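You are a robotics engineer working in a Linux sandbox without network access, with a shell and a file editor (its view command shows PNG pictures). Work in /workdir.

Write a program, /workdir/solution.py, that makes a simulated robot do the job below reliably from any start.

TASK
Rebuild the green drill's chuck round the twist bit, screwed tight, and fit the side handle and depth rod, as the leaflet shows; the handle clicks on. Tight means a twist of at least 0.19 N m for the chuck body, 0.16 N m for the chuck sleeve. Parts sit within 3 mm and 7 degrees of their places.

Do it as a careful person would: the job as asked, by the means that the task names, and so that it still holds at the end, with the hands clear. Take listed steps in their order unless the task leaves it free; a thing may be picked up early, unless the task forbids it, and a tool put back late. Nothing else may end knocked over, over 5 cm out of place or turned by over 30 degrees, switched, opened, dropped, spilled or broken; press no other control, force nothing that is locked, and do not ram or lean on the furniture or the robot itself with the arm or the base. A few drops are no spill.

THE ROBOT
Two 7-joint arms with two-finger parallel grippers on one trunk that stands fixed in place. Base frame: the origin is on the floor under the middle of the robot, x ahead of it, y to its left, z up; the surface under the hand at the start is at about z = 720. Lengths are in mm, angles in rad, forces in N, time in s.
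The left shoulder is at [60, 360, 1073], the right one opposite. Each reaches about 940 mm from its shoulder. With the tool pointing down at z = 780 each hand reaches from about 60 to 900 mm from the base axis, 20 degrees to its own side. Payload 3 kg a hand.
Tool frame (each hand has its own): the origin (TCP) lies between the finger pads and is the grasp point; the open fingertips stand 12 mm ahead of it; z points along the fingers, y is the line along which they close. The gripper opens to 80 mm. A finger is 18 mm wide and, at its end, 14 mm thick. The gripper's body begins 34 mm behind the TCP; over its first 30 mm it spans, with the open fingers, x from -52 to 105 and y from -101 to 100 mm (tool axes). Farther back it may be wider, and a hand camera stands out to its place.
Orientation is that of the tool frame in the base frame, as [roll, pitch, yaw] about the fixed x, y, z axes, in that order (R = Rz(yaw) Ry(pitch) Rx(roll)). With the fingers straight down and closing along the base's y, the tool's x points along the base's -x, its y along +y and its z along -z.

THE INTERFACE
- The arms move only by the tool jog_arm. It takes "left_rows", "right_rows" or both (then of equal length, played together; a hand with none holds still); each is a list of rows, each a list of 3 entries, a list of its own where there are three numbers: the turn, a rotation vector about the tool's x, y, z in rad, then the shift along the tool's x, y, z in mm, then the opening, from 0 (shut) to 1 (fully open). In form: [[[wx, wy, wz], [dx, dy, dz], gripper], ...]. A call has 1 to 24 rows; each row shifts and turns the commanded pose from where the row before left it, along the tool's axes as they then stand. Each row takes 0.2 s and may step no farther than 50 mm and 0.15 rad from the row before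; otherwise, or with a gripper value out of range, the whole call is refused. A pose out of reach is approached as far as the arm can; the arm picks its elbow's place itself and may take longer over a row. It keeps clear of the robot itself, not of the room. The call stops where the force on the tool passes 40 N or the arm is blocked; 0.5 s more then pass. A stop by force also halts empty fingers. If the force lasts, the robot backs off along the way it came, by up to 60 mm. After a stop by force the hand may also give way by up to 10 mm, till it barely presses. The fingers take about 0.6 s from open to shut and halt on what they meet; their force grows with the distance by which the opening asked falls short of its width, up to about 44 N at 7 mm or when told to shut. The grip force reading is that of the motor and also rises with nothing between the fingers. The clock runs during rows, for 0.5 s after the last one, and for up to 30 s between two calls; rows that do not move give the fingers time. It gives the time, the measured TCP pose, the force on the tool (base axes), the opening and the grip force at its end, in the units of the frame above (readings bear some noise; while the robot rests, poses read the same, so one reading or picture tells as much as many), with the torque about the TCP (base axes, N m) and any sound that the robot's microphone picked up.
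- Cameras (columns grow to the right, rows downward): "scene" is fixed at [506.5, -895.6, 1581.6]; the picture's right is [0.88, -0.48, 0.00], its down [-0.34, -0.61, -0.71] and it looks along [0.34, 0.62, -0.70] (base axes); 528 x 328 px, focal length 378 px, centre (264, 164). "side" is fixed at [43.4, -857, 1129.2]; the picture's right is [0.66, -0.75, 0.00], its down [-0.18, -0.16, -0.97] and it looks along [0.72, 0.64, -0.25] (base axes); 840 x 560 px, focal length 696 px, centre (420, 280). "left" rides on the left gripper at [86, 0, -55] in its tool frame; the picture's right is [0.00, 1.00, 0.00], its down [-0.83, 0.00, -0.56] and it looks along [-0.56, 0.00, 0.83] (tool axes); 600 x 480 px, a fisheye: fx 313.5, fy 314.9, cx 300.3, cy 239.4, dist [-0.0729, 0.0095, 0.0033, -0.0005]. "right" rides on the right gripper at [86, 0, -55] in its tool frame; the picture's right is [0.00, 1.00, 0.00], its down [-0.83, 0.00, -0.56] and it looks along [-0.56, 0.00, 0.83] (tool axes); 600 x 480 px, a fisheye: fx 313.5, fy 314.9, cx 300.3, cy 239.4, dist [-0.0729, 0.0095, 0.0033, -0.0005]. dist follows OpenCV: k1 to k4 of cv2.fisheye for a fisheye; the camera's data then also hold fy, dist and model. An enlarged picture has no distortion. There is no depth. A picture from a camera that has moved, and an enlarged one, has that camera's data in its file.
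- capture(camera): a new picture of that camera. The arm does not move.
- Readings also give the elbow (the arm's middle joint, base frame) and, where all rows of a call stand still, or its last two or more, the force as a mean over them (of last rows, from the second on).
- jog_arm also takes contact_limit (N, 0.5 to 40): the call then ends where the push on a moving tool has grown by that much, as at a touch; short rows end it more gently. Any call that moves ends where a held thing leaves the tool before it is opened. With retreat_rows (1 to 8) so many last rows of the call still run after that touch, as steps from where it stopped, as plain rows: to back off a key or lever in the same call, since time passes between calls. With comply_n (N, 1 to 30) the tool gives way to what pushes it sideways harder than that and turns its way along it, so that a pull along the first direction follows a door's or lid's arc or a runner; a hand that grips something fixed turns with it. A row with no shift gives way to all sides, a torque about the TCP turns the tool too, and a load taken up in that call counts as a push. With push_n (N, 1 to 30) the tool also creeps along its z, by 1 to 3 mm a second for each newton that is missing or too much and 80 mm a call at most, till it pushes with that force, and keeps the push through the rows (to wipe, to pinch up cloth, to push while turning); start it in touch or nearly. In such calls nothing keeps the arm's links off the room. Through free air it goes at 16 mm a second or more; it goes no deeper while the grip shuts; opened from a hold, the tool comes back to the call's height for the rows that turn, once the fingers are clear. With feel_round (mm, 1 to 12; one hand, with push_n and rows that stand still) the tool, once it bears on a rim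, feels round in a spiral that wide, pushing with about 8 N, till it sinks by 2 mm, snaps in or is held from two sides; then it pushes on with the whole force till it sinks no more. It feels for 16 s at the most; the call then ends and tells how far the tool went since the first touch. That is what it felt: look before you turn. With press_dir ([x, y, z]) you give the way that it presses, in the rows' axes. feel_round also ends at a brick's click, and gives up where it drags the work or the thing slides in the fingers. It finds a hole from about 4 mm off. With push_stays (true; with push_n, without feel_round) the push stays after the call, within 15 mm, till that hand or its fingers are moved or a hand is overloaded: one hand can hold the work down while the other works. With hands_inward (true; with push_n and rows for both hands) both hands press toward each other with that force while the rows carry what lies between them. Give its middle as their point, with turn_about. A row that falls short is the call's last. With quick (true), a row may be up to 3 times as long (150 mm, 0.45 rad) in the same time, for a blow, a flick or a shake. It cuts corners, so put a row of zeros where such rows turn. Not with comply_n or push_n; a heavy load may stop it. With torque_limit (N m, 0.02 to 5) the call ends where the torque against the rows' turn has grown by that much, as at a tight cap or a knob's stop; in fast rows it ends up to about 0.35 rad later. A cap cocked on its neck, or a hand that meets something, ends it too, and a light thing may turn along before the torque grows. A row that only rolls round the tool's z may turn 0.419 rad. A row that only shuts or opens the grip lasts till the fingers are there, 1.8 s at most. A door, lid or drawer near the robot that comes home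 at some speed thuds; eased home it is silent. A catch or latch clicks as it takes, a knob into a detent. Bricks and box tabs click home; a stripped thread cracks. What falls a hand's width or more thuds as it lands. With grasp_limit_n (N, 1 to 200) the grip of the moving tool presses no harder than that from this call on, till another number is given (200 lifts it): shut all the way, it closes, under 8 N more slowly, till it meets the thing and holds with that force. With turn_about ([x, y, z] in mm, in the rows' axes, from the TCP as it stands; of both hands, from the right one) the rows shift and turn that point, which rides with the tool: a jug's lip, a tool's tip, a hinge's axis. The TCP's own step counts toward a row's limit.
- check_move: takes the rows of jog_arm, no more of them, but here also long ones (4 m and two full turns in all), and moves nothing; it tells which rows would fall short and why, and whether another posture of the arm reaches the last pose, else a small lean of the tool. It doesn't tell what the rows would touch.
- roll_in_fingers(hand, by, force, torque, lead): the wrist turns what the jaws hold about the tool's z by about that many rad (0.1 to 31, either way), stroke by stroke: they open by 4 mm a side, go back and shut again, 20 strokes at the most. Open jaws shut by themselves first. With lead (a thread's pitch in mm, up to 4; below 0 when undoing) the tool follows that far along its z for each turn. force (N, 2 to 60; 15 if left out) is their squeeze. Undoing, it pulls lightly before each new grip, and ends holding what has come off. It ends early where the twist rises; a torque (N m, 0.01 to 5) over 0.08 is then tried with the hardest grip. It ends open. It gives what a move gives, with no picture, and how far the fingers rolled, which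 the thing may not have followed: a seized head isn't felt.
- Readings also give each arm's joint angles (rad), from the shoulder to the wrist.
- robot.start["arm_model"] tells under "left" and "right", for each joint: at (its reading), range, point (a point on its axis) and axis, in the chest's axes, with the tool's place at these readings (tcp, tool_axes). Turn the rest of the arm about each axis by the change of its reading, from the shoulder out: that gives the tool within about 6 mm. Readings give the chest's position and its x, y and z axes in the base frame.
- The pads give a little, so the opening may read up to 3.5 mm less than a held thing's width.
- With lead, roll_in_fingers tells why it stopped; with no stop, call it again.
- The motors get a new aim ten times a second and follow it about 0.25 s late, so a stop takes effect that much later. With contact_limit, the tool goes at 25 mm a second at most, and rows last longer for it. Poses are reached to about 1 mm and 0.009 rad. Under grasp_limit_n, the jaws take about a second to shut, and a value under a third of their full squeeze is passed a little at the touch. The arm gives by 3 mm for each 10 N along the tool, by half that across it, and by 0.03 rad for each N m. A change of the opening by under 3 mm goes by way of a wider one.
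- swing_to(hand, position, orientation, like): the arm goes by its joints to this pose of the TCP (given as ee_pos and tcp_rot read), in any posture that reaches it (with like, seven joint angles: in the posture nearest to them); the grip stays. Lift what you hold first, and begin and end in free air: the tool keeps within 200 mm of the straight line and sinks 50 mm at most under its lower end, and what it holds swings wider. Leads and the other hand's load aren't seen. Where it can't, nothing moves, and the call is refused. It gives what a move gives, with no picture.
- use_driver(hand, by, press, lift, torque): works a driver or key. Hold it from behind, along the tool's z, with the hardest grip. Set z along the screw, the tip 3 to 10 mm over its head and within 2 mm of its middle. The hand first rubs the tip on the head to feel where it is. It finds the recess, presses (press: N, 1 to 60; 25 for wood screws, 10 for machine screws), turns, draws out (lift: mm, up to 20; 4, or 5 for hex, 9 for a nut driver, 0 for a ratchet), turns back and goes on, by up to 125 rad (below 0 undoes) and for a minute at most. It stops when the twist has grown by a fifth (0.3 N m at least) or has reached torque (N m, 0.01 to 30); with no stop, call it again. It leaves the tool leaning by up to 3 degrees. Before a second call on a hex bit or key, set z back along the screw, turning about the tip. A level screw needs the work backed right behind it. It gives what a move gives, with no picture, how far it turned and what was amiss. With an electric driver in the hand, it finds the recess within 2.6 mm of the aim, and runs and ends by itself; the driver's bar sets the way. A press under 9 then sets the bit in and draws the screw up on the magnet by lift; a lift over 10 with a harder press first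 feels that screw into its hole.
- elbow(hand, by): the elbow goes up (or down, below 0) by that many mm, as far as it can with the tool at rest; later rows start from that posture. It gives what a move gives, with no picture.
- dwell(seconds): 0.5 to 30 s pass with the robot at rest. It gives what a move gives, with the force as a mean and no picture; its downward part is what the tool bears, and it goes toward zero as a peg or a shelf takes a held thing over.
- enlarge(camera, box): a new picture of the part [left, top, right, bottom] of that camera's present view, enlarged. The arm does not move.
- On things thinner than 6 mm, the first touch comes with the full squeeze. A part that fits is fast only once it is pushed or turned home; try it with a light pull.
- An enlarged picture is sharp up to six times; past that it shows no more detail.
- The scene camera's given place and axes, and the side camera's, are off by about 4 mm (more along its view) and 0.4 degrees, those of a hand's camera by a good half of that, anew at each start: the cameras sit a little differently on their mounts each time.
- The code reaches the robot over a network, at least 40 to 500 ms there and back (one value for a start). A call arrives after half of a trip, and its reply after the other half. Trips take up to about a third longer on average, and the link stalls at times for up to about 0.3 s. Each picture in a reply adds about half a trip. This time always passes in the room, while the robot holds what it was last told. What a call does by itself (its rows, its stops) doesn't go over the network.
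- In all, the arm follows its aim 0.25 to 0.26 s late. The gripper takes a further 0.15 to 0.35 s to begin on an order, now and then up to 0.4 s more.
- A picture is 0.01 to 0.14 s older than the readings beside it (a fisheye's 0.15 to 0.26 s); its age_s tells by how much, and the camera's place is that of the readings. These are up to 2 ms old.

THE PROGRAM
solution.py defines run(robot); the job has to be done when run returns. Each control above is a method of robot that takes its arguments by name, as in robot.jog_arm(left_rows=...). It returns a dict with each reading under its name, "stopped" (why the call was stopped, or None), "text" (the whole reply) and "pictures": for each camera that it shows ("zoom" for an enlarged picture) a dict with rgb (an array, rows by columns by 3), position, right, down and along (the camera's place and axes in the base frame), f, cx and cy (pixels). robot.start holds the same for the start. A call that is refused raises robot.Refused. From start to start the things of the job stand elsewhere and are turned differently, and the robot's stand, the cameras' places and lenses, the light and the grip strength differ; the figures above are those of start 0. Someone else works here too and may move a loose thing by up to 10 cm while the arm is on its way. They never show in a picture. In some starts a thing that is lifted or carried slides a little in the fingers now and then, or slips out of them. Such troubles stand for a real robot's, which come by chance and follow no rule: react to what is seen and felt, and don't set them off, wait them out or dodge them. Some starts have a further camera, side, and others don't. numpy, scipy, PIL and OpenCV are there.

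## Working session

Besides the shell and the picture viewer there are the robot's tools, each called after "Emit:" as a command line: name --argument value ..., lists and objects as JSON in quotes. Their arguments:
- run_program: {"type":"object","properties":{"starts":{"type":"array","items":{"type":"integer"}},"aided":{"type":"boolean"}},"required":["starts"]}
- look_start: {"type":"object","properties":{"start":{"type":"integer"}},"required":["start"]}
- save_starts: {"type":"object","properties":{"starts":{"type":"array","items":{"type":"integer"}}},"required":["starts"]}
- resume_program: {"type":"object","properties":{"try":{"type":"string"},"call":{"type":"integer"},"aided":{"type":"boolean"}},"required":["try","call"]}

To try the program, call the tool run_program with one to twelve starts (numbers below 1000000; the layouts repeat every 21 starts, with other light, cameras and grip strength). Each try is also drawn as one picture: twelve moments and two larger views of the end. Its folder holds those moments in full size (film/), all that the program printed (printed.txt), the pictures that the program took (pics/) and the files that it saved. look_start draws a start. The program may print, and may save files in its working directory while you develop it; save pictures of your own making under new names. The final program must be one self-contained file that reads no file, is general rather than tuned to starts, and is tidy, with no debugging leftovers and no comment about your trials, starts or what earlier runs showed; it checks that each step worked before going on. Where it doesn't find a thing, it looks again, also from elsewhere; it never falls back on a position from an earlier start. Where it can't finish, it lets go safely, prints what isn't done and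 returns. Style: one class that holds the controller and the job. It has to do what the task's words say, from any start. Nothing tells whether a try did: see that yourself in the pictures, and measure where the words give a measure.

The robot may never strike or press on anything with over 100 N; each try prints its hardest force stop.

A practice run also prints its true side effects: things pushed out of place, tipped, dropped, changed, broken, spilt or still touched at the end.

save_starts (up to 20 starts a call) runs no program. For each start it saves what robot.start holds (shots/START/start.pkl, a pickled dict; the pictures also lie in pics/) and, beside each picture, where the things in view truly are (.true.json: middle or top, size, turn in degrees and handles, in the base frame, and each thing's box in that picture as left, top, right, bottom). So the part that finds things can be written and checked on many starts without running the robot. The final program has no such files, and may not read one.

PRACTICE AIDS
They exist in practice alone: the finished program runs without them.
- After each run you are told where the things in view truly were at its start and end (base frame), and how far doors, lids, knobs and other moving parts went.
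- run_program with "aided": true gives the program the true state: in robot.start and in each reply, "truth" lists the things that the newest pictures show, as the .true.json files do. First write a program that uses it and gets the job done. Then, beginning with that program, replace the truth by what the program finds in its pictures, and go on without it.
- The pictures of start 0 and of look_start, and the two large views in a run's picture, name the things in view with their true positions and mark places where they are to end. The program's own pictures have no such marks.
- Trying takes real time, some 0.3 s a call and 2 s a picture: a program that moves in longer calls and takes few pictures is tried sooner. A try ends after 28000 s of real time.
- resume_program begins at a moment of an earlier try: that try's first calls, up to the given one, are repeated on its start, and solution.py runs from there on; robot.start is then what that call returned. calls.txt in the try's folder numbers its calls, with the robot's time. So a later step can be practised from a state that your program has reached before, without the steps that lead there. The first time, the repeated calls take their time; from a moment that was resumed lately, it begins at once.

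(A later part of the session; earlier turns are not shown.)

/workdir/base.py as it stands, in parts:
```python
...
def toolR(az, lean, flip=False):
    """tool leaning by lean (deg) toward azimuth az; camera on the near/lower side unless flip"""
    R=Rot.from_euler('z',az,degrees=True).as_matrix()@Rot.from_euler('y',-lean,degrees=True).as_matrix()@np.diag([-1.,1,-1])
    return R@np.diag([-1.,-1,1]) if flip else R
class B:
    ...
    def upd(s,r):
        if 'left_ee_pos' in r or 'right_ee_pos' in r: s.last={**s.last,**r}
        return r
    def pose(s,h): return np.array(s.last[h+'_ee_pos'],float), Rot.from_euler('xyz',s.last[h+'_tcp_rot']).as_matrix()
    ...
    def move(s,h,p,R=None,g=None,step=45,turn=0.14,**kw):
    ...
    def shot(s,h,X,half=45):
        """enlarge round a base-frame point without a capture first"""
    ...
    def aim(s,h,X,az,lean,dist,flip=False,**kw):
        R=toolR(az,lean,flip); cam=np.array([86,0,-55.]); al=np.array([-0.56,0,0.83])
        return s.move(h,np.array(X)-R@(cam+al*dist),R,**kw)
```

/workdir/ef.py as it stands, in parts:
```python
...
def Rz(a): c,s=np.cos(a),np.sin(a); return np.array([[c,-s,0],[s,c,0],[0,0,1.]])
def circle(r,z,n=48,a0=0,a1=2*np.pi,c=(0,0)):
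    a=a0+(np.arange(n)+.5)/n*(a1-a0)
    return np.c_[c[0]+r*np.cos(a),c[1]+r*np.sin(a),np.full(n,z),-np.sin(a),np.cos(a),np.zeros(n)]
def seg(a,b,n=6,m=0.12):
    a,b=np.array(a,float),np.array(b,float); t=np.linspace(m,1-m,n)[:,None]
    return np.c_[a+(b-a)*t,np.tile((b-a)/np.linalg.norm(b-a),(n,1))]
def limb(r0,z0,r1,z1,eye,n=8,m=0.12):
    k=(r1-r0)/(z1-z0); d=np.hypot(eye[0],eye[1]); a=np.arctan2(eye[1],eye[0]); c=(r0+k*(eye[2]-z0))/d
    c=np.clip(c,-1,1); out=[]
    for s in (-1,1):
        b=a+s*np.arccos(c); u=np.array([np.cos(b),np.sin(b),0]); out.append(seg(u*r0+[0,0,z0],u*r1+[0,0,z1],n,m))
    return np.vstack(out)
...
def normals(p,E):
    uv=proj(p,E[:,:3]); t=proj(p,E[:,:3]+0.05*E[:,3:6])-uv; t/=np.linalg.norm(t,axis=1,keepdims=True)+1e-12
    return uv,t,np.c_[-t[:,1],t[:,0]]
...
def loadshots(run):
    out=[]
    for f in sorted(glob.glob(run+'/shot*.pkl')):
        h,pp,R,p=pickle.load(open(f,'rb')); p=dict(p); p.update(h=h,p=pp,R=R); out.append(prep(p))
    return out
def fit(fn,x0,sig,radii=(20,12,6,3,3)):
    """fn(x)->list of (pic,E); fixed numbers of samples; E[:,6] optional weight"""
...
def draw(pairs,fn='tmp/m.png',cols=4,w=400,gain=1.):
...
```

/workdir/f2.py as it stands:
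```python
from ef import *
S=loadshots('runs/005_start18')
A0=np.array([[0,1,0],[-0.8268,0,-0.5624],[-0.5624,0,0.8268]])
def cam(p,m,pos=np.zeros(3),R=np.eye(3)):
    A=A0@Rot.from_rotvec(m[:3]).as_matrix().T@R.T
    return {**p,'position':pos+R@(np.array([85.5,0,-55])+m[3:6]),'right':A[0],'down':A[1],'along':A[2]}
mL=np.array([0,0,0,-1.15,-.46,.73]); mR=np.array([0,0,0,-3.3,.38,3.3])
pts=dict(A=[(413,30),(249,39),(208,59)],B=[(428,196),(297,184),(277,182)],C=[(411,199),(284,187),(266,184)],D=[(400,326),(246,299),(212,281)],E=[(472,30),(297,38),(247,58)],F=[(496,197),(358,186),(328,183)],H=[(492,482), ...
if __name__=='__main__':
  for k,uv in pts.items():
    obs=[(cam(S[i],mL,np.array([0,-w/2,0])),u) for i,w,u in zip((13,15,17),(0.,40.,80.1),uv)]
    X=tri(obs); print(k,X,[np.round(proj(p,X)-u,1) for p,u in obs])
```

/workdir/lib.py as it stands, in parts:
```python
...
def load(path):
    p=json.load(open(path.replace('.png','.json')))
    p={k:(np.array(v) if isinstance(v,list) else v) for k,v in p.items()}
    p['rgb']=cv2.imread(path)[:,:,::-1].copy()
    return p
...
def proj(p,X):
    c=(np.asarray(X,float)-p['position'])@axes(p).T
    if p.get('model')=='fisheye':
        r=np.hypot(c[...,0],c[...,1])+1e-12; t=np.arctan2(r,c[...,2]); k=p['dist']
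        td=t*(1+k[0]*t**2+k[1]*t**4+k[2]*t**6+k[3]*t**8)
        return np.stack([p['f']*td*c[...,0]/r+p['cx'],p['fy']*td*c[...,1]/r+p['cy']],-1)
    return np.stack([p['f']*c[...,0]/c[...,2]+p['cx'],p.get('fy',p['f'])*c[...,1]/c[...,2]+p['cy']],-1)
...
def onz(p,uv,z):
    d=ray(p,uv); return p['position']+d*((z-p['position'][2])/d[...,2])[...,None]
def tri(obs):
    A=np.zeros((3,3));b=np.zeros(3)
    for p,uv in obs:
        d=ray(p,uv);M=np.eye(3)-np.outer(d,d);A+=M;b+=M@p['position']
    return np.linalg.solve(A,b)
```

```bash
cd /workdir; cat > f3.py <<'EOF'
from f2 import *
G={k:tri([(cam(S[i],mL,np.array([0,-w/2,0])),u) for i,w,u in zip((15,17),(40.,80.1),uv[1:])]) for k,uv in pts.items() if k!='H'}
G['G']=G['F']+[0,3,0]; G['H']=G['D']+[0,8,-16]
for k in G: print(k,G[k])
names=list(G); g0=np.concatenate([G[k] for k in names])
segs=['AB','CD','JB','ID','KE','EF']
def fing(g,w,sg):
    P=dict(zip(names,g.reshape(-1,3))); f=lambda k:(P[k]+[0,w/2,0])*[1,sg,1]
    return np.vstack([seg(f(a),f(b),14,0.15) for a,b in segs])
V=[(S[i],w,sg,h) for h,o in ((0,0),(1,13)) for i,w,sg in ((o+1,40.,-1),(o+2,40.,1),(o+3,80.15,-1),(o+4,80.15,1))]
fn=lambda x:[(cam(p,x[6*h:6*h+6]),fing(x[12:],w,sg)) for p,w,sg,h in V]
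x,rep=fit(fn,np.r_[mR,mL,g0],([.002]*3+[.25,.25,.4])*2+[1]*len(g0),(25,16,10,6,4,3,3))
print(x[:3]*57.3,x[3:6],x[6:9]*57.3,x[9:12],rep)
print(dict(zip(names,np.round(x[12:].reshape(-1,3),2).tolist())))
draw(fn(x)[4:],gain=1.6)
EOF
python3 f3.py; grep width runs/005_start18/printed.txt
```

```text
A [ 8.636  9.077 10.255]
B [ 9.219  8.942 -5.213]
C [ 9.043  7.883 -5.338]
D [-8.445  7.8   -5.322]
E [ 8.182 13.826 10.773]
F [ 9.075 13.901 -5.262]
I [-8.463 -0.112 -4.861]
J [ 8.552 -0.013 -4.633]
K [ 5.794 -0.204 12.334]
G [ 9.075 16.901 -5.262]
H [ -8.445  15.8   -21.322]
[ 0.051  0.008 -0.027] [-3.211  0.487  3.023] [-0.002 -0.006  0.038] [-1.077 -0.439  0.748] [0.158 0.242 0.115 0.116 0.106 0.179 0.16  0.199]
{'A': [7.91, 9.6, 10.22], 'B': [8.49, 9.41, -4.6], 'C': [9.04, 8.1, -4.82], 'D': [-8.88, 8.1, -4.87], 'E': [8.34, 14.18, 10.8], 'F': [8.21, 14.45, -5.25], 'I': [-8.46, -0.11, -4.88], 'J': [8.51, -0.01, -4.6], 'K': [5.85, -0.21, 12.33], 'G': [9.08, 16.9, -5.26], 'H': [-8.45, 15.8, -21.32]}
width 0.0
width 40.3
width 80.2
width 0.1
width 40.0
width 80.2
```

View /workdir/tmp/m.png

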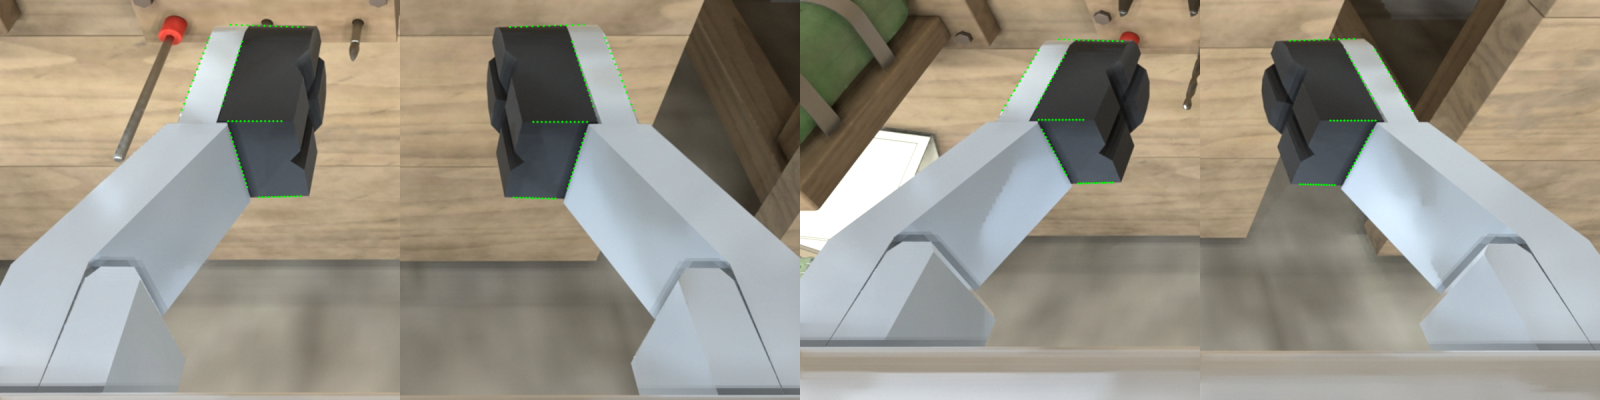

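```bash
cd /workdir
cat >> ef.py <<'EOF'
A0=np.array([[0,1,0],[-0.8268,0,-0.5624],[-0.5624,0,0.8268]])
def cam(p,m,pos=None,R=None):
    if pos is None: pos,R=p['p'],p['R']
    A=A0@Rot.from_rotvec(m[:3]).as_matrix().T@R.T
    return {**p,'position':pos+R@(np.array([85.5,0,-55])+m[3:6]),'right':A[0],'down':A[1],'along':A[2]}
FP={'A': [7.91, 9.6, 10.22], 'B': [8.49, 9.41, -4.6], 'C': [9.04, 8.1, -4.82], 'D': [-8.88, 8.1, -4.87], 'E': [8.34, 14.18, 10.8], 'F': [8.21, 14.45, -5.25], 'I': [-8.46, -0.11, -4.88], 'J': [8.51, -0.01, -4.6], 'K': [5.85, -0.21, 12.33]}
def fing(w,sg):
    f=lambda k:(np.array(FP[k])+[0,w/2,0])*[1,sg,1]
    return np.vstack([seg(f(a),f(b),14,0.15) for a,b in ['AB','CD','JB','ID','KE','EF']])
def score(p,E,blur=2):
    key='G%g'%blur
    if key not in p:
        L=cv2.GaussianBlur(p['log'],(0,0),blur); gx=cv2.Sobel(L,-1,1,0)/8; gy=cv2.Sobel(L,-1,0,1)/8; p[key]=(gx,gy)
    gx,gy=p[key]; uv,t,n=normals(p,E); h,w=gx.shape[:2]
    u=np.clip(uv[:,0].astype(int),0,w-1); v=np.clip(uv[:,1].astype(int),0,h-1)
    return np.mean(np.tanh(np.linalg.norm(gx[v,u]*n[:,:1]+gy[v,u]*n[:,1:],axis=1)*blur*8))
def calib(S4,ws=(40,40,80.1,80.1)):
    Z=np.zeros(3);I=np.eye(3)
    fn=lambda x:[(cam(p,x,Z,I),fing(w,sg)) for p,w,sg in zip(S4,ws,(-1,1,-1,1))]
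    for p in S4: score(p,fing(40,1),5)
    c=[np.r_[0,0,0,a*A0[0]+b*A0[1]+d*A0[2]] for a in np.arange(-4,4.1,.8) for b in np.arange(-4,4.1,.8) for d in np.arange(-8,8.1,2)]
    x=max(c,key=lambda x:sum(score(p,E,5) for p,E in fn(x)))
    return fit(fn,x,[.003]*3+[3]*3,(16,10,6,4,3,3))
def place(E,x): return np.c_[E[:,:3]@Rz(x[3]).T+x[:3],E[:,3:6]@Rz(x[3]).T,E[:,6:]]
EOF
cat >> base.py <<'EOF'
    def fingers(s,h):
        for g in (0.5,1):
            s.upd(s.r.jog_arm(**{h+'_rows':[[[0,0,0],[0,0,0],g]]*6})); p,Rr=s.pose(h)
            for side in (-1,1): s.shot(h,p+Rr@[0,side*(40*g+8),0],50)
    def view(s,h,X,az,lean,d,half,flip=False):
        s.aim(h,X,az,lean,d,flip); s.upd(s.r.dwell(seconds=0.5)); s.shot(h,X,half)
EOF
cat > solution.py <<'EOF'
import sys,os,time; sys.path.insert(0,'/workdir')
from base import *
def run(robot):
    b=B(robot)
    b.fingers('right'); b.fingers('left')   # 0-7
    h='right'
    for az,lean,d in ((0,0,170),(50,-10,180),(-50,-10,180),(20,30,200)): b.view(h,[780,-126,930],az,lean,d,70)  # 8-11
    b.aim(h,[680,-200,900],0,0,250)
    b.view(h,[780,-160,780],0,0,380,150) #12
    b.view(h,[780,-160,780],60,-10,380,150) #13
    b.aim(h,[680,-200,900],0,0,250)
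    for az,lean,d in ((0,0,170),(60,-25,160),(-40,25,200)): b.view(h,[650,-300,738],az,lean,d,55) #14-16
    b.move(h,[500,-350,1050],toolR(0,0))
    h='left'
    for az,lean,d in ((0,0,260),(0,-30,260),(-70,-10,260),(50,10,260)): b.view(h,[669,132,735],az,lean,d,120) #17-20
    for az,lean,d in ((0,0,170),(0,25,190),(-50,0,170),(30,0,170)): b.view(h,[775,181,765],az,lean,d,36) #21-24
    for az,lean,d in ((0,10,260),(-50,10,260),(30,10,260)): b.view(h,[810,120,790],az,lean,d,110) #25-27
EOF
```

```text
(no output)
```

Emit:
run_program --starts '[3]' --aided true

```text
start 3: the program ran to its end; ended at 97 s after 75 calls; force stops 0; side effects: none; picture: runs/007_start3/film.png
truly, at the start (base frame, mm): chuck jaw middle [775.0, 181.0, 761.0], turned -90.0 degrees; chuck jaw middle [775.0, 131.0, 761.0], turned -90.0 degrees; chuck jaw middle [775.0, 81.0, 761.0], turned -90.0 degrees; lacing twist bit middle [825.0, 130.0, 772.0], turned -90.0 degrees; depth rod middle [825.0, 70.0, 787.0], turned -90.0 degrees; side handle middle [669.0, 132.0, 735.0], turned 122.0 degrees; chuck body middle [656.0, -159.0, 736.0], turned -32.0 degrees; chuck sleeve middle [650.0, -300.0, 738.0], turned -43.0 degrees; spare burr middle [825.0, 190.0, 756.0], turned -90.0 degrees
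truly, at the end (base frame, mm): chuck jaw middle [775.0, 181.0, 761.0], turned -90.0 degrees; chuck jaw middle [775.0, 131.0, 761.0], turned -90.0 degrees; chuck jaw middle [775.0, 81.0, 761.0], turned -90.0 degrees; lacing twist bit middle [825.0, 130.0, 772.0], turned -90.0 degrees; depth rod middle [825.0, 70.0, 787.0], turned -90.0 degrees; side handle middle [669.0, 132.0, 735.0], turned 122.0 degrees; chuck body middle [656.0, -159.0, 736.0], turned -32.0 degrees; chuck sleeve middle [650.0, -300.0, 738.0], turned -43.0 degrees; spare burr middle [825.0, 190.0, 756.0], turned -90.0 degrees
321] F [-0.3, 0.5, -1.1] M [-0.02, 0.0, 0.0] w 79.8 q [0.499, -0.347, -0.457, 2.463, -0.18, 0.991, 0.161] stop None pics []
t=55.1 move left to [609.4 132.  895.8] err [-0.7 -2.3 -0.4] rot [0.091 0.    0.091] F [0.6, 0.3, -0.4] M [-0.01, 0.0, 0.01] w 79.8 q [0.237, 0.379, 0.164, 2.047, -0.094, 0.723, 0.463] stop None pics []
t=58.4 move left to [697.785 132.    904.057] err [-0.985  0.4    3.343] rot [-0.179 -0.091 -0.218] F [-0.5, 0.8, 1.5] M [0.03, -0.06, 0.01] w 79.8 q [0.201, 0.981, 0.178, 0.944, 0.019, 1.717, 0.332] stop None pics []
t=62.8 move left to [658.475 160.916 903.707] err [ 0.625  0.584 -2.107] rot [ 0.294 -0.229 -0.277] F [-1.1, 0.0, -0.5] M [0.0, 0.01, 0.0] w 79.8 q [0.084, 0.525, 0.304, 1.785, -0.347, 0.993, -0.658] stop None pics []
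t=68.4 move left to [613.324  65.647 883.008] err [ 0.676  0.553 -0.008] rot [-0.002  0.045  0.174] F [-0.3, -0.5, -0.5] M [0.0, 0.02, 0.01] w 79.8 q [0.565, 0.469, -0.051, 1.944, -0.229, 0.71, 1.567] stop None pics []
t=72.2 move left to [765.8 181.  851.1] err [-0.3 -0.4  1. ] rot [-0.091  0.    -0.206] F [0.6, -0.4, 0.2] M [0.09, -0.03, 0.0] w 79.8 q [0.122, 0.822, 0.164, 1.415, -0.148, 0.916, 0.323] stop None pics []
t=75.5 move left to [713.108 181.    849.456] err [-0.808 -0.6   -1.256] rot [-0.187  0.019 -0.121] F [0.2, -0.6, 0.3] M [0.02, 0.0, -0.01] w 79.8 q [0.33, 0.593, -0.094, 1.995, -0.4, 0.143, 0.648] stop None pics []
t=79.2 move left to [769.086 188.048 851.1  ] err [-0.086  0.452  1.3  ] rot [0.117 0.217 0.004] F [-0.4, 0.1, 0.7] M [0.02, 0.0, 0.01] w 79.8 q [-0.051, 0.866, 0.386, 1.393, -0.36, 0.956, -0.452] stop None pics []
t=83.6 move left to [767.033 176.4   851.1  ] err [ 0.667  1.9   -0.5  ] rot [-0.02  -0.012  0.172] F [0.3, 1.1, -0.9] M [-0.01, 0.02, -0.01] w 79.8 q [0.155, 0.829, 0.126, 1.401, -0.117, 0.918, 0.84] stop None pics []
t=86.8 move left to [723.383 120.    938.008] err [-0.383 -0.8    1.892] rot [-0.033  0.088 -0.097] F [-0.3, 0.6, -0.8] M [-0.03, -0.01, -0.01] w 79.8 q [0.173, 0.546, 0.213, 1.696, -0.246, 0.757, 0.51] stop None pics []
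t=90.6 move left to [754.324 186.353 938.008] err [ 0.676 -0.453 -1.408] rot [ 0.138 -0.296 -0.284] F [-0.8, 0.1, 0.3] M [0.02, -0.01, -0.01] w 79.8 q [-0.164, 0.637, 0.466, 1.625, -0.232, 0.801, -0.525] stop None pics []
t=95.0 move left to [734.987  76.691 938.008] err [ 0.013  0.909 -0.308] rot [-0.064  0.064  0.225] F [0.3, 1.2, 0.0] M [-0.05, 0.01, -0.02] w 79.8 q [0.354, 0.653, 0.086, 1.494, -0.246, 0.909, 1.091] stop None pics []
```

```bash
cd /workdir; cat > g1.py <<'EOF'
from ef import *
S=loadshots('runs/007_start3')
M={}
for h,o in (('right',0),('left',4)):
    M[h],rep=calib(S[o:o+4]); print(h,M[h][:3]*57.3,M[h][3:],rep)
V=[cam(p,M[p['h']]) for p in S]
for p in V:
    for k in list(p):
        if k[0]=='G': del p[k]
pickle.dump(V,open('tmp/V3.pkl','wb'))
def nose(g,eye):
    rs,zs,rf,zf,rt,rc,zc,zb,rg=g
    a=np.arctan2(eye[1],eye[0])
    return np.vstack([circle(rs,zs,24),circle(rf,zf,24,a-2,a+2),circle(rt,0,40,a-2.4,a+2.4),circle(rc,zc,24,a-1.3,a+1.3),circle(rc,zb,24,a-1.2,a+1.2),limb(rc,zc,rc,zb,eye),circle(rg,zb,24,a-1.5,a+1.5)])
g0=[4.8,18,9,4.5,19.7,21.5,-1.8,-22,27.5]
fn=lambda x:[(p,place(nose(x[3:],p['position']-x[:3]),np.r_[x[:3],0])) for p in V[8:12]]
x,rep=fit(fn,np.r_[780,-126,935,g0],[3]*3+[1]*9,(20,14,10,8,6,4,3,3)); print(x,rep); out=fn(x)
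def sleeve(g,eye):
    ri,rt,r,zc=g; a=np.arctan2(eye[1],eye[0])
    return np.vstack([circle(ri,36,30),circle(rt,36,30),limb(rt,36,r,zc,eye),limb(r,zc,r,2,eye)])
fn=lambda x:[(p,place(sleeve(x[3:],p['position']-x[:3]),np.r_[x[:3],0])) for p in V[14:17]]
x,rep=fit(fn,np.r_[650,-300,720,10,13,21.5,20],[3]*3+[1]*4,(20,14,10,8,6,4,3,3)); print(x,rep); out+=fn(x)
draw(out,gain=1.8)
EOF
python3 g1.py
```

```text
right [-0.104  0.027  0.011] [ 1.961  0.475 -2.687] [0.206 0.272 0.149 0.231]
left [ 0.133 -0.048  0.252] [-0.314 -0.391  0.661] [0.229 0.163 0.238 0.137]
[ 779.898 -128.887  937.914    5.764   17.121    7.362    1.423   20.668   20.613   -0.116  -23.848   26.14 ] [0.947 0.984 0.913 1.096]
[ 650.156 -300.018  720.098   10.668   14.06    21.195   22.795] [0.276 0.156 0.175]
```

View /workdir/tmp/m.png

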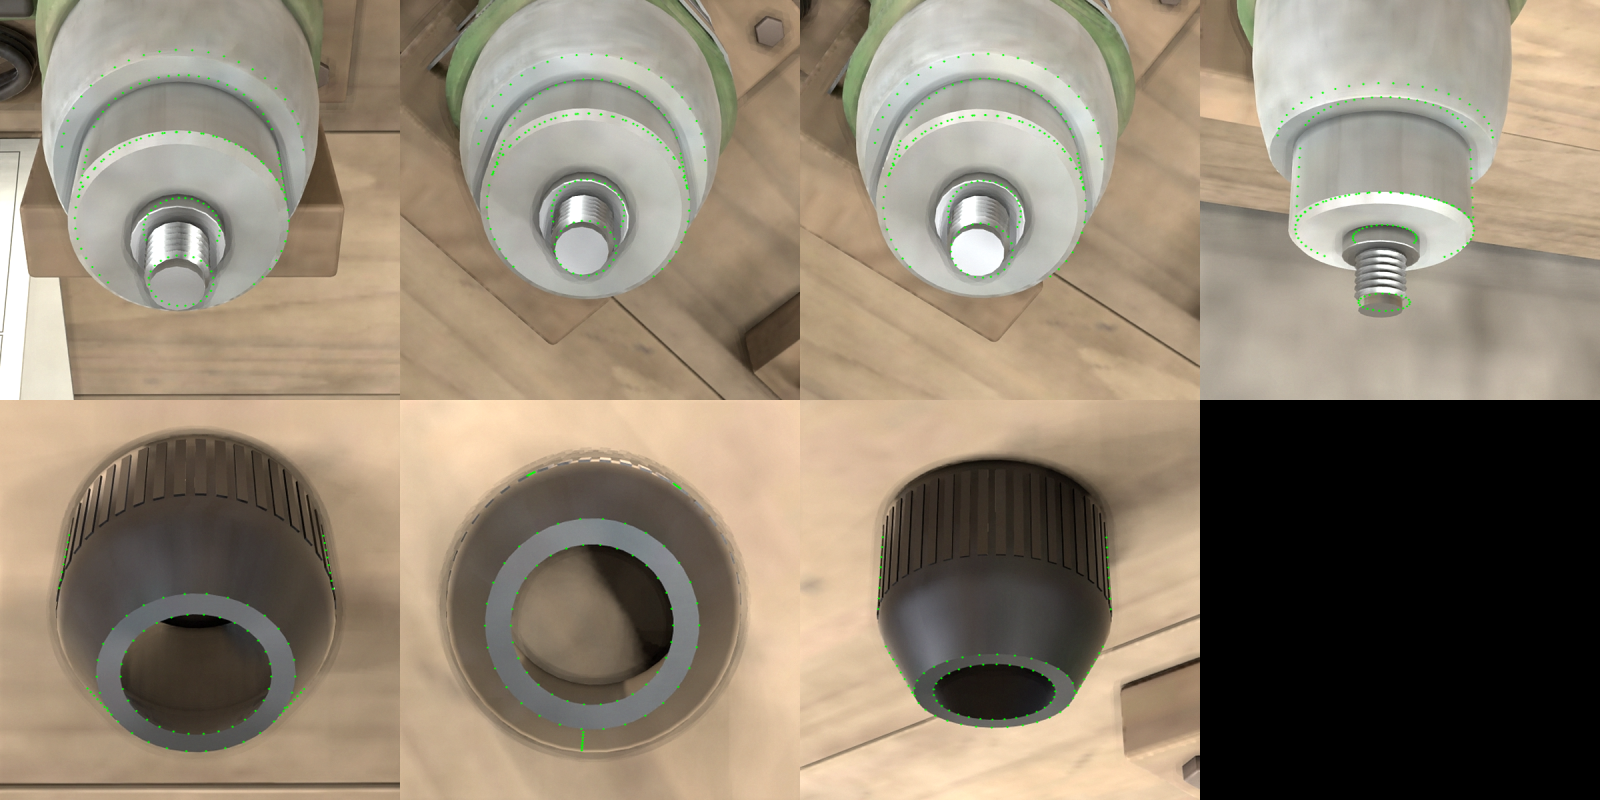

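```bash
cd /workdir; cat > g2.py <<'EOF'
from ef import *
V=pickle.load(open('tmp/V3.pkl','rb'))
def nose(g,eye):
    rs,zs,rf,zf,rt,rc,zc,zb,rg=g
    a=np.arctan2(eye[1],eye[0])
    return np.vstack([circle(rs,zs,24),circle(rf,zf,24,a-2,a+2),circle(rt,0,40,a-1.6,a+1.6),circle(rc,zc,24,a-1.3,a+1.3),circle(rc,zb,24,a-1.2,a+1.2),limb(rc,zc,rc,zb,eye),circle(rg,zb,24,a-1.5,a+1.5),circle(rf,0,14,a-1,a+1)])
g0=[4.8,18,9,4,19.7,21.5,-1.8,-22,27.5]
fn=lambda x:[(p,place(nose(x[3:],p['position']-x[:3]),np.r_[x[:3],0])) for p in V[8:12]]
c=[np.r_[780+a,-130+b,935+d,g0] for a in np.arange(-2,2.1,.5) for b in np.arange(-1,1.1,.5) for d in np.arange(-4,4.1,.5)]
x=max(c,key=lambda x:sum(score(p,E,3) for p,E in fn(x))); print(x)
x,rep=fit(fn,x,[3]*3+[1]*9,(12,10,8,6,4,3,3)); print(x,rep); out=fn(x)
def handle(g,eye):
    ri,ro,lw,ll,hx,hr,gr,g0,g1,zg,nw=g
    E=[circle(ri,0,40),circle(ro,0,16,.4,2.7),circle(ro,0,16,-2.7,-.4),circle(hr,0,14,c=(hx,0)),seg([30,lw,0],[ll,lw,0]),seg([30,-lw,0],[ll,-lw,0]),seg([ll,lw,0],[ll,-lw,0])]
    Q=np.array([[0,0,-1],[0,1,0],[1,0,0.]])  # revolve axis -> -x
    e=(eye-[0,0,zg])@Q
    L=np.vstack([limb(gr,g0,gr,g1,e,14)]); E.append(np.c_[L[:,:3]@Q.T+[0,0,zg],L[:,3:]@Q.T])
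    return np.vstack(E)
g0=[21.8,29,7.5,45,37,3.3,15,48,138,-10,8]
def loc(p,x): return (p['position']-x[:3])@Rz(x[3])
fn=lambda x:[(p,place(handle(x[4:],loc(p,x)),x)) for p in V[17:21]]
u=np.array([np.cos(np.radians(122)),np.sin(np.radians(122))])
c=[np.r_[[669,132]+u*a,z,np.radians(122),g0] for a in np.arange(40,55,1) for z in range(740,750)]
x=max(c,key=lambda x:sum(score(p,E,2) for p,E in fn(x))); print(x)
x,rep=fit(fn,x,[3]*3+[.05]+[1]*11,(12,10,8,6,4,3,3)); print(x,rep); out+=fn(x)
draw(out,gain=1.5)
EOF
python3 g2.py
```

```text
[ 780.5 -129.5  939.     4.8   18.     9.     4.    19.7   21.5   -1.8  -22.    27.5]
[ 780.081 -129.633  940.002    4.9     16.898    8.881    3.84    19.555   21.384   -1.774  -21.883   26.869] [0.296 0.163 1.361 0.239]
[645.154 170.162 740.      2.129  21.8    29.      7.5    45.     37.      3.3    15.     48.    138.    -10.      8.   ]
[645.061 169.469 738.453   2.126  21.597  28.809   7.364  47.382  39.662   3.298  14.874  48.    138.     -4.426   8.   ] [0.38  0.364 0.278 0.224]
```

View /workdir/tmp/m.png

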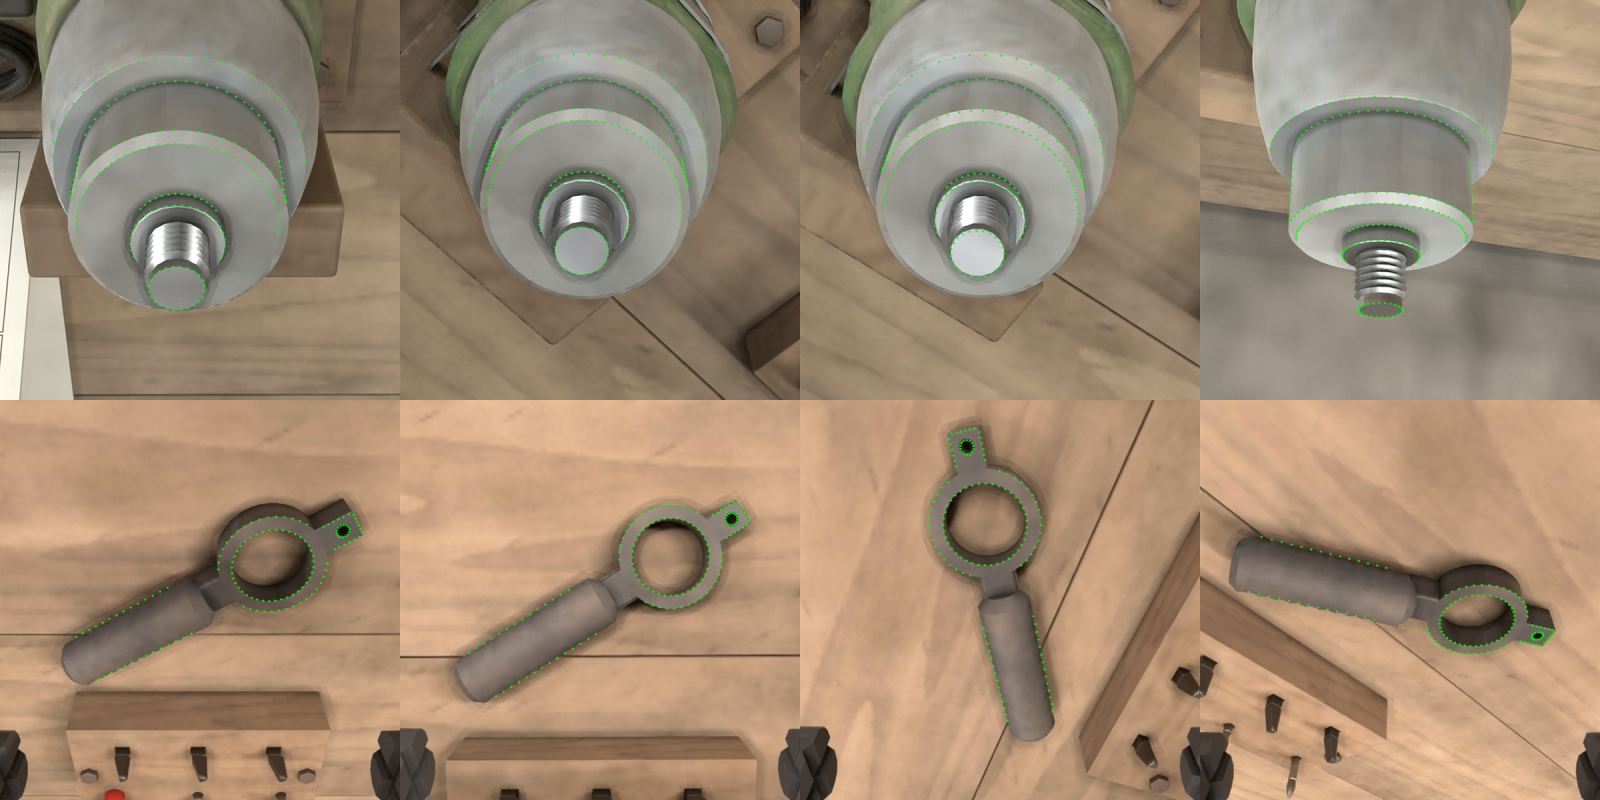

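```bash
cd /workdir
cat > g3.py <<'EOF'
from ef import *
V=pickle.load(open('tmp/V3.pkl','rb'))
def grid(p):
    im=p['rgb'][:,:,::-1].copy(); im=cv2.resize(im,(480,480)) if im.shape[:2]!=(480,480) else im
    for k in range(0,480,50):
        cv2.putText(im,str(k),(k,10),0,0.35,(255,0,0),1); cv2.putText(im,str(k),(0,k),0,0.35,(255,0,0),1)
    return im
print([V[i]['rgb'].shape for i in (12,13,21,22,23,24,25,26)])
cv2.imwrite('tmp/m.png',np.vstack([np.hstack([grid(V[i]) for i in r]) for r in ((12,13,25,26),(21,22,23,24))]))
EOF
python3 g3.py
```

```text
[(600, 600, 3), (600, 600, 3), (600, 600, 3), (600, 600, 3), (600, 600, 3), (600, 600, 3), (600, 600, 3), (600, 600, 3)]
```

View /workdir/tmp/m.png

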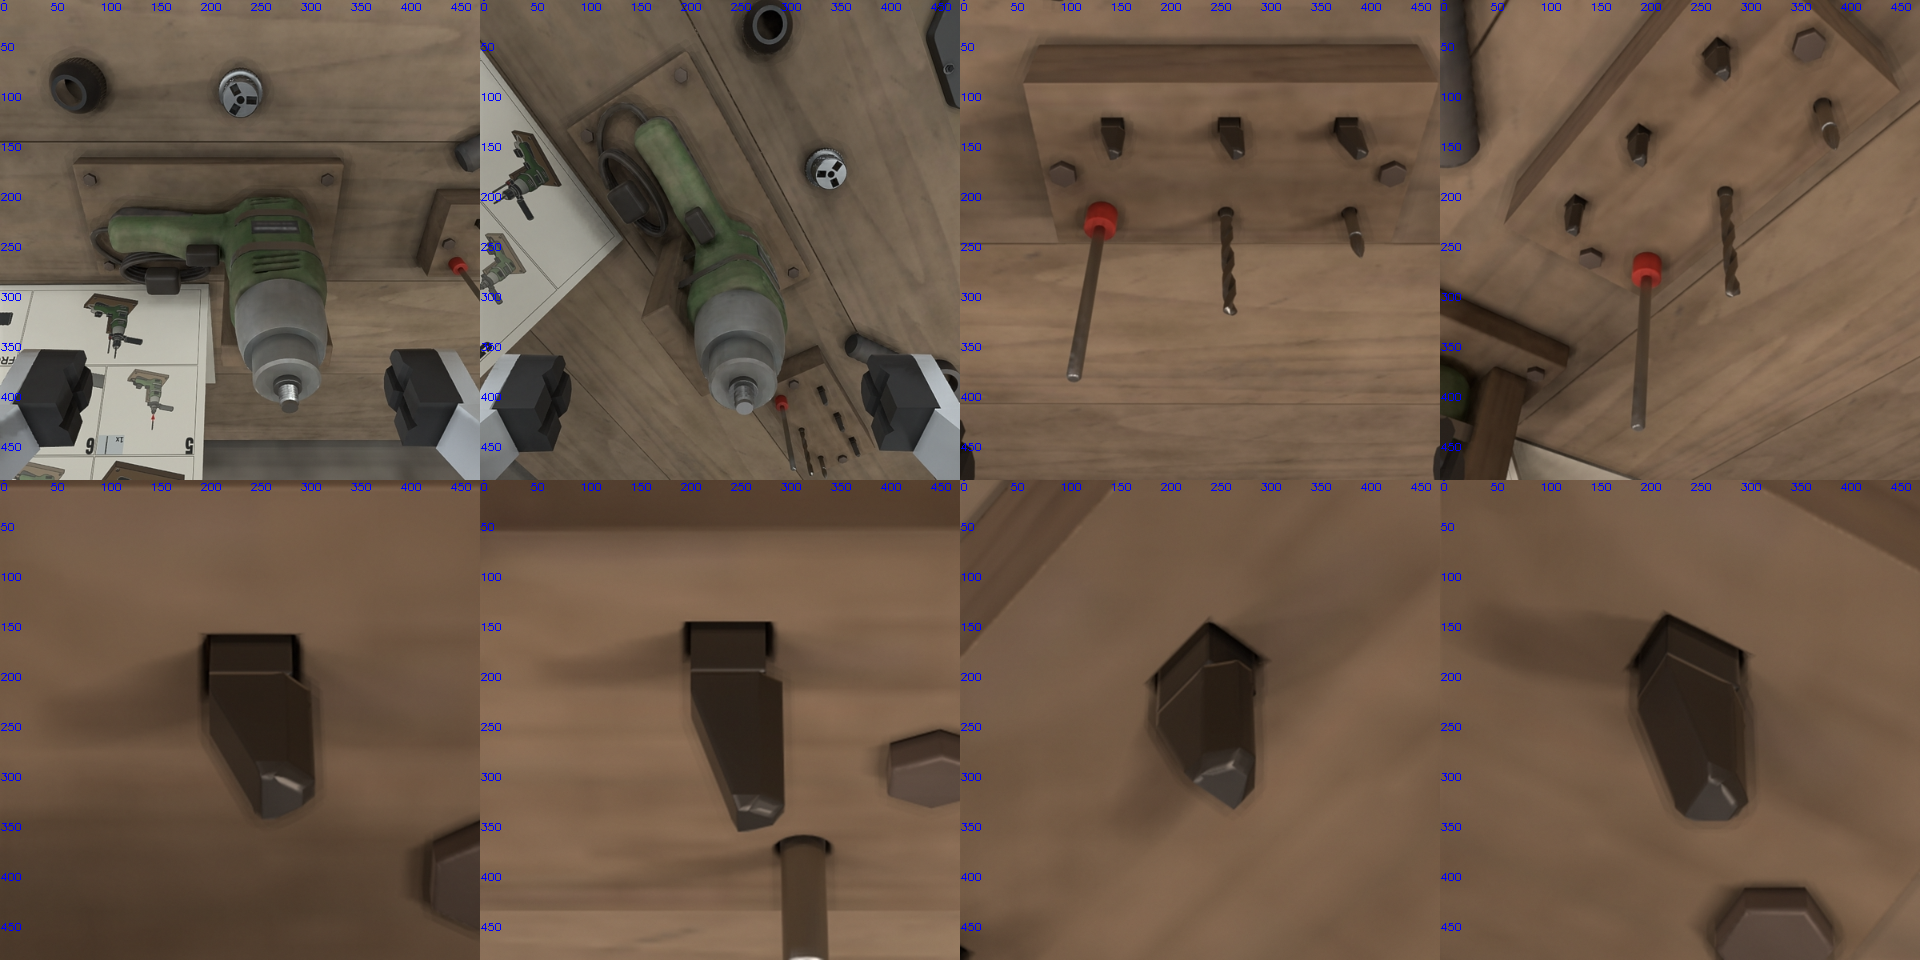

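```bash
cd /workdir; cat > g4.py <<'EOF'
from ef import *
from scipy.spatial import ConvexHull
V=pickle.load(open('tmp/V3.pkl','rb'))
def T(*o): 
    obs=[(V[i],np.array(u)*1.25) for i,u in o]; X=tri(obs); return X,[np.round(np.linalg.norm(proj(p,X)-u),1) for p,u in obs]
print('screw1',T((12,(91,179)),(13,(201,74))),'screw2',T((12,(328,179)),(13,(313,271))),'screw3',T((12,(110,265)),(13,(110,135))))
print('corner',T((12,(75,164)),(13,(206,52))),T((12,(343,164)),(13,(328,279))))
print('corner z738',onz(V[13],np.array([88,129])*1.25,738), 'board',onz(V[12],np.array([222,346])*1.25,880),onz(V[12],np.array([331,346])*1.25,880),onz(V[13],np.array([163,316])*1.25,880))
print('plug',T((12,(163,281)),(13,(146,203))),'trigger',T((12,(202,255)),(13,(219,224))),'gripend',T((12,(115,232)),(13,(172,128))))
print('leaflet',onz(V[12],np.array([208,284])*1.25,722),onz(V[13],np.array([142,240])*1.25,722),onz(V[12],np.array([5,284])*1.25,722), T((12,(204,470)),(13,(5,368))))
print('rack screw',T((25,(103,173)),(26,(151,257))),T((25,(432,173)),(26,(369,44))),'corner',T((25,(64,82)),(26,(65,222))),T((25,(431,240)),(26,(459,91))))
print('rod top',T((25,(114,378)),(26,(198,426))),'bit top',T((25,(270,312)),(26,(293,293))),'bit hole',T((25,(266,212)),(26,(285,192))),'red top',T((25,(140,226)),(26,(206,279))))
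def outline(solids,eye,step=0.7):
    """silhouette samples of a union of convex solids, in local coordinates; returns index form"""
    d=np.vstack(solids).mean(0)-eye; d/=np.linalg.norm(d); a=np.cross(d,[.3,.5,.8]); a/=np.linalg.norm(a); b=np.cross(d,a)
    f=lambda X:np.c_[(X-eye)@a,(X-eye)@b]/((X-eye)@d)[:,None]
    H=[ConvexHull(f(s)) for s in solids]; out=[]
    for k,(s,h) in enumerate(zip(solids,H)):
        for i,j in zip(h.vertices,np.roll(h.vertices,-1)):
            n=int(np.linalg.norm(s[i]-s[j])/step)
            for t in (np.arange(n)+.5)/max(n,1):
                q=f((s[i]*(1-t)+s[j]*t)[None])[0]
                if all((g.equations[:,:2]@q+g.equations[:,2]).max()>1e-3 for m,g in enumerate(H) if m!=k): out.append((k,i,j,t))
    return out
def jaw(g):
    xi,xo,w,h1,xa,xr,wr,h2,xo2,xo3,w3,xr3=g
    m=lambda L:np.array([(x,s*y,z) for x,y,z in L for s in (-1,1)])
    return [m([(xi,w,10),(xo,w,10),(xi,w,h1),(xo,w,h1)]),m([(xo,w,h1),(xa,w,h1),(xr,wr,h1),(xa,w,h2),(xr,wr,h2),(xo2,w,h2),(xo3,w3,32),(xr3,wr,32)])]
g0=np.array([-4,4,3,15,-3.5,-5.9,1,30,-1,-1.5,2.5,-5])
x=np.r_[775,180,745,-np.pi/2,g0]
for rad in ((20,14),(10,8),(6,4),(3,3)):
    O=[[o for o in outline(jaw(x[4:]),(p['position']-x[:3])@Rz(x[3])) if not(o[0]==0 and o[1]<4 and o[2]<4)] for p in V[21:25]]
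    def fn(x):
        s=jaw(x[4:]); return [(p,place(np.array([np.r_[s[k][i]*(1-t)+s[k][j]*t,(s[k][j]-s[k][i])/np.linalg.norm(s[k][j]-s[k][i])] for k,i,j,t in o]),x)) for p,o in zip(V[21:25],O)]
    x,rep=fit(fn,x,[1,1,.3,.02,.01,.01]+[.3]*10,rad)
print(x,rep); draw(fn(x),gain=2)
EOF
python3 g4.py
```

```text
screw1 (array([ 735.25 , -304.489,  739.4  ]), [np.float64(0.5), np.float64(0.6)]) screw2 (array([735.077, -74.15 , 738.949]), [np.float64(0.6), np.float64(0.5)]) screw3 (array([ 836.655, -302.77 ,  744.332]), [np.float64(0.3), np.float64(0.4)])
corner (array([ 721.822, -317.908,  735.301]), [np.float64(0.4), np.float64(0.4)]) (array([723.057, -58.54 , 736.72 ]), [np.float64(3.8), np.float64(3.3)])
corner z738 [ 853.539 -318.06   738.   ] board [ 813.136 -173.39   880.   ] [813.036 -87.186 880.   ] [ 835.871 -175.404  880.   ]
plug (array([ 832.89 , -237.708,  777.659]), [np.float64(1.4), np.float64(1.6)]) trigger (array([ 780.164, -193.563,  803.369]), [np.float64(0.2), np.float64(0.2)]) gripend (array([ 777.208, -280.151,  769.857]), [np.float64(0.3), np.float64(0.3)])
leaflet [ 882.496 -197.998  722.   ] [ 883.614 -195.076  722.   ] [ 882.797 -443.917  722.   ] (array([ 962.23 , -197.804,  895.799]), [np.float64(8.8), np.float64(11.2)])
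rack screw (array([799.808,  55.566, 756.051]), [np.float64(0.4), np.float64(0.3)]) (array([799.775, 205.155, 756.339]), [np.float64(0.3), np.float64(0.3)]) corner (array([755.561,  46.041, 752.662]), [np.float64(1.0), np.float64(0.8)]) (array([843.493, 214.388, 754.793]), [np.float64(0.7), np.float64(0.8)])
rod top (array([824.467,  70.988, 849.148]), [np.float64(0.9), np.float64(0.8)]) bit top (array([824.688, 130.398, 817.24 ]), [np.float64(0.3), np.float64(0.3)]) bit hole (array([824.304, 130.493, 755.17 ]), [np.float64(0.4), np.float64(0.5)]) red top (array([823.738,  70.718, 766.923]), [np.float64(2.3), np.float64(2.2)])
[774.686 180.146 744.979  -1.612  -3.995   3.993   2.944  17.506  -3.195  -5.729   0.726  30.665  -0.636  -1.034   2.427  -4.808] [1.807 0.231 0.292 0.486]
```

View /workdir/tmp/m.png

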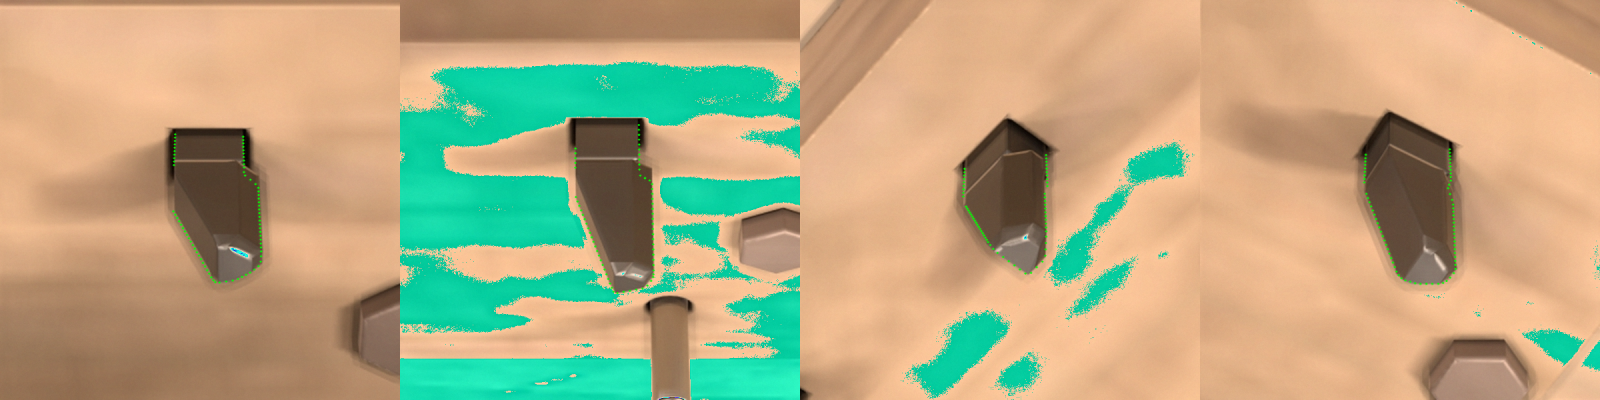

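```bash
cd /workdir; df -h . | tail -1
cat > solution.py <<'EOF'
import sys,os,time; sys.path.insert(0,'/workdir')
from base import *
def run(robot):
    b=B(robot); h='right'
    b.move(h,[600,-450,900],toolR(90,0)); b.move(h,[640,-480,900],toolR(180,0))
    for lean in (50,60,70):
        b.move(h,[740,-520,800],toolR(0,lean,True))
        b.move(h,[740,-520,770],toolR(0,lean,True),contact_limit=5)
        r=b.move(h,[740,-520,715],None,step=3,contact_limit=3)
        print(r['right_ee_pos'], r['text'].split('\n')[0])
        b.move(h,[740,-520,800])
EOF
```

```text
/dev/vda        252G  1.8G   80G   3% /
```

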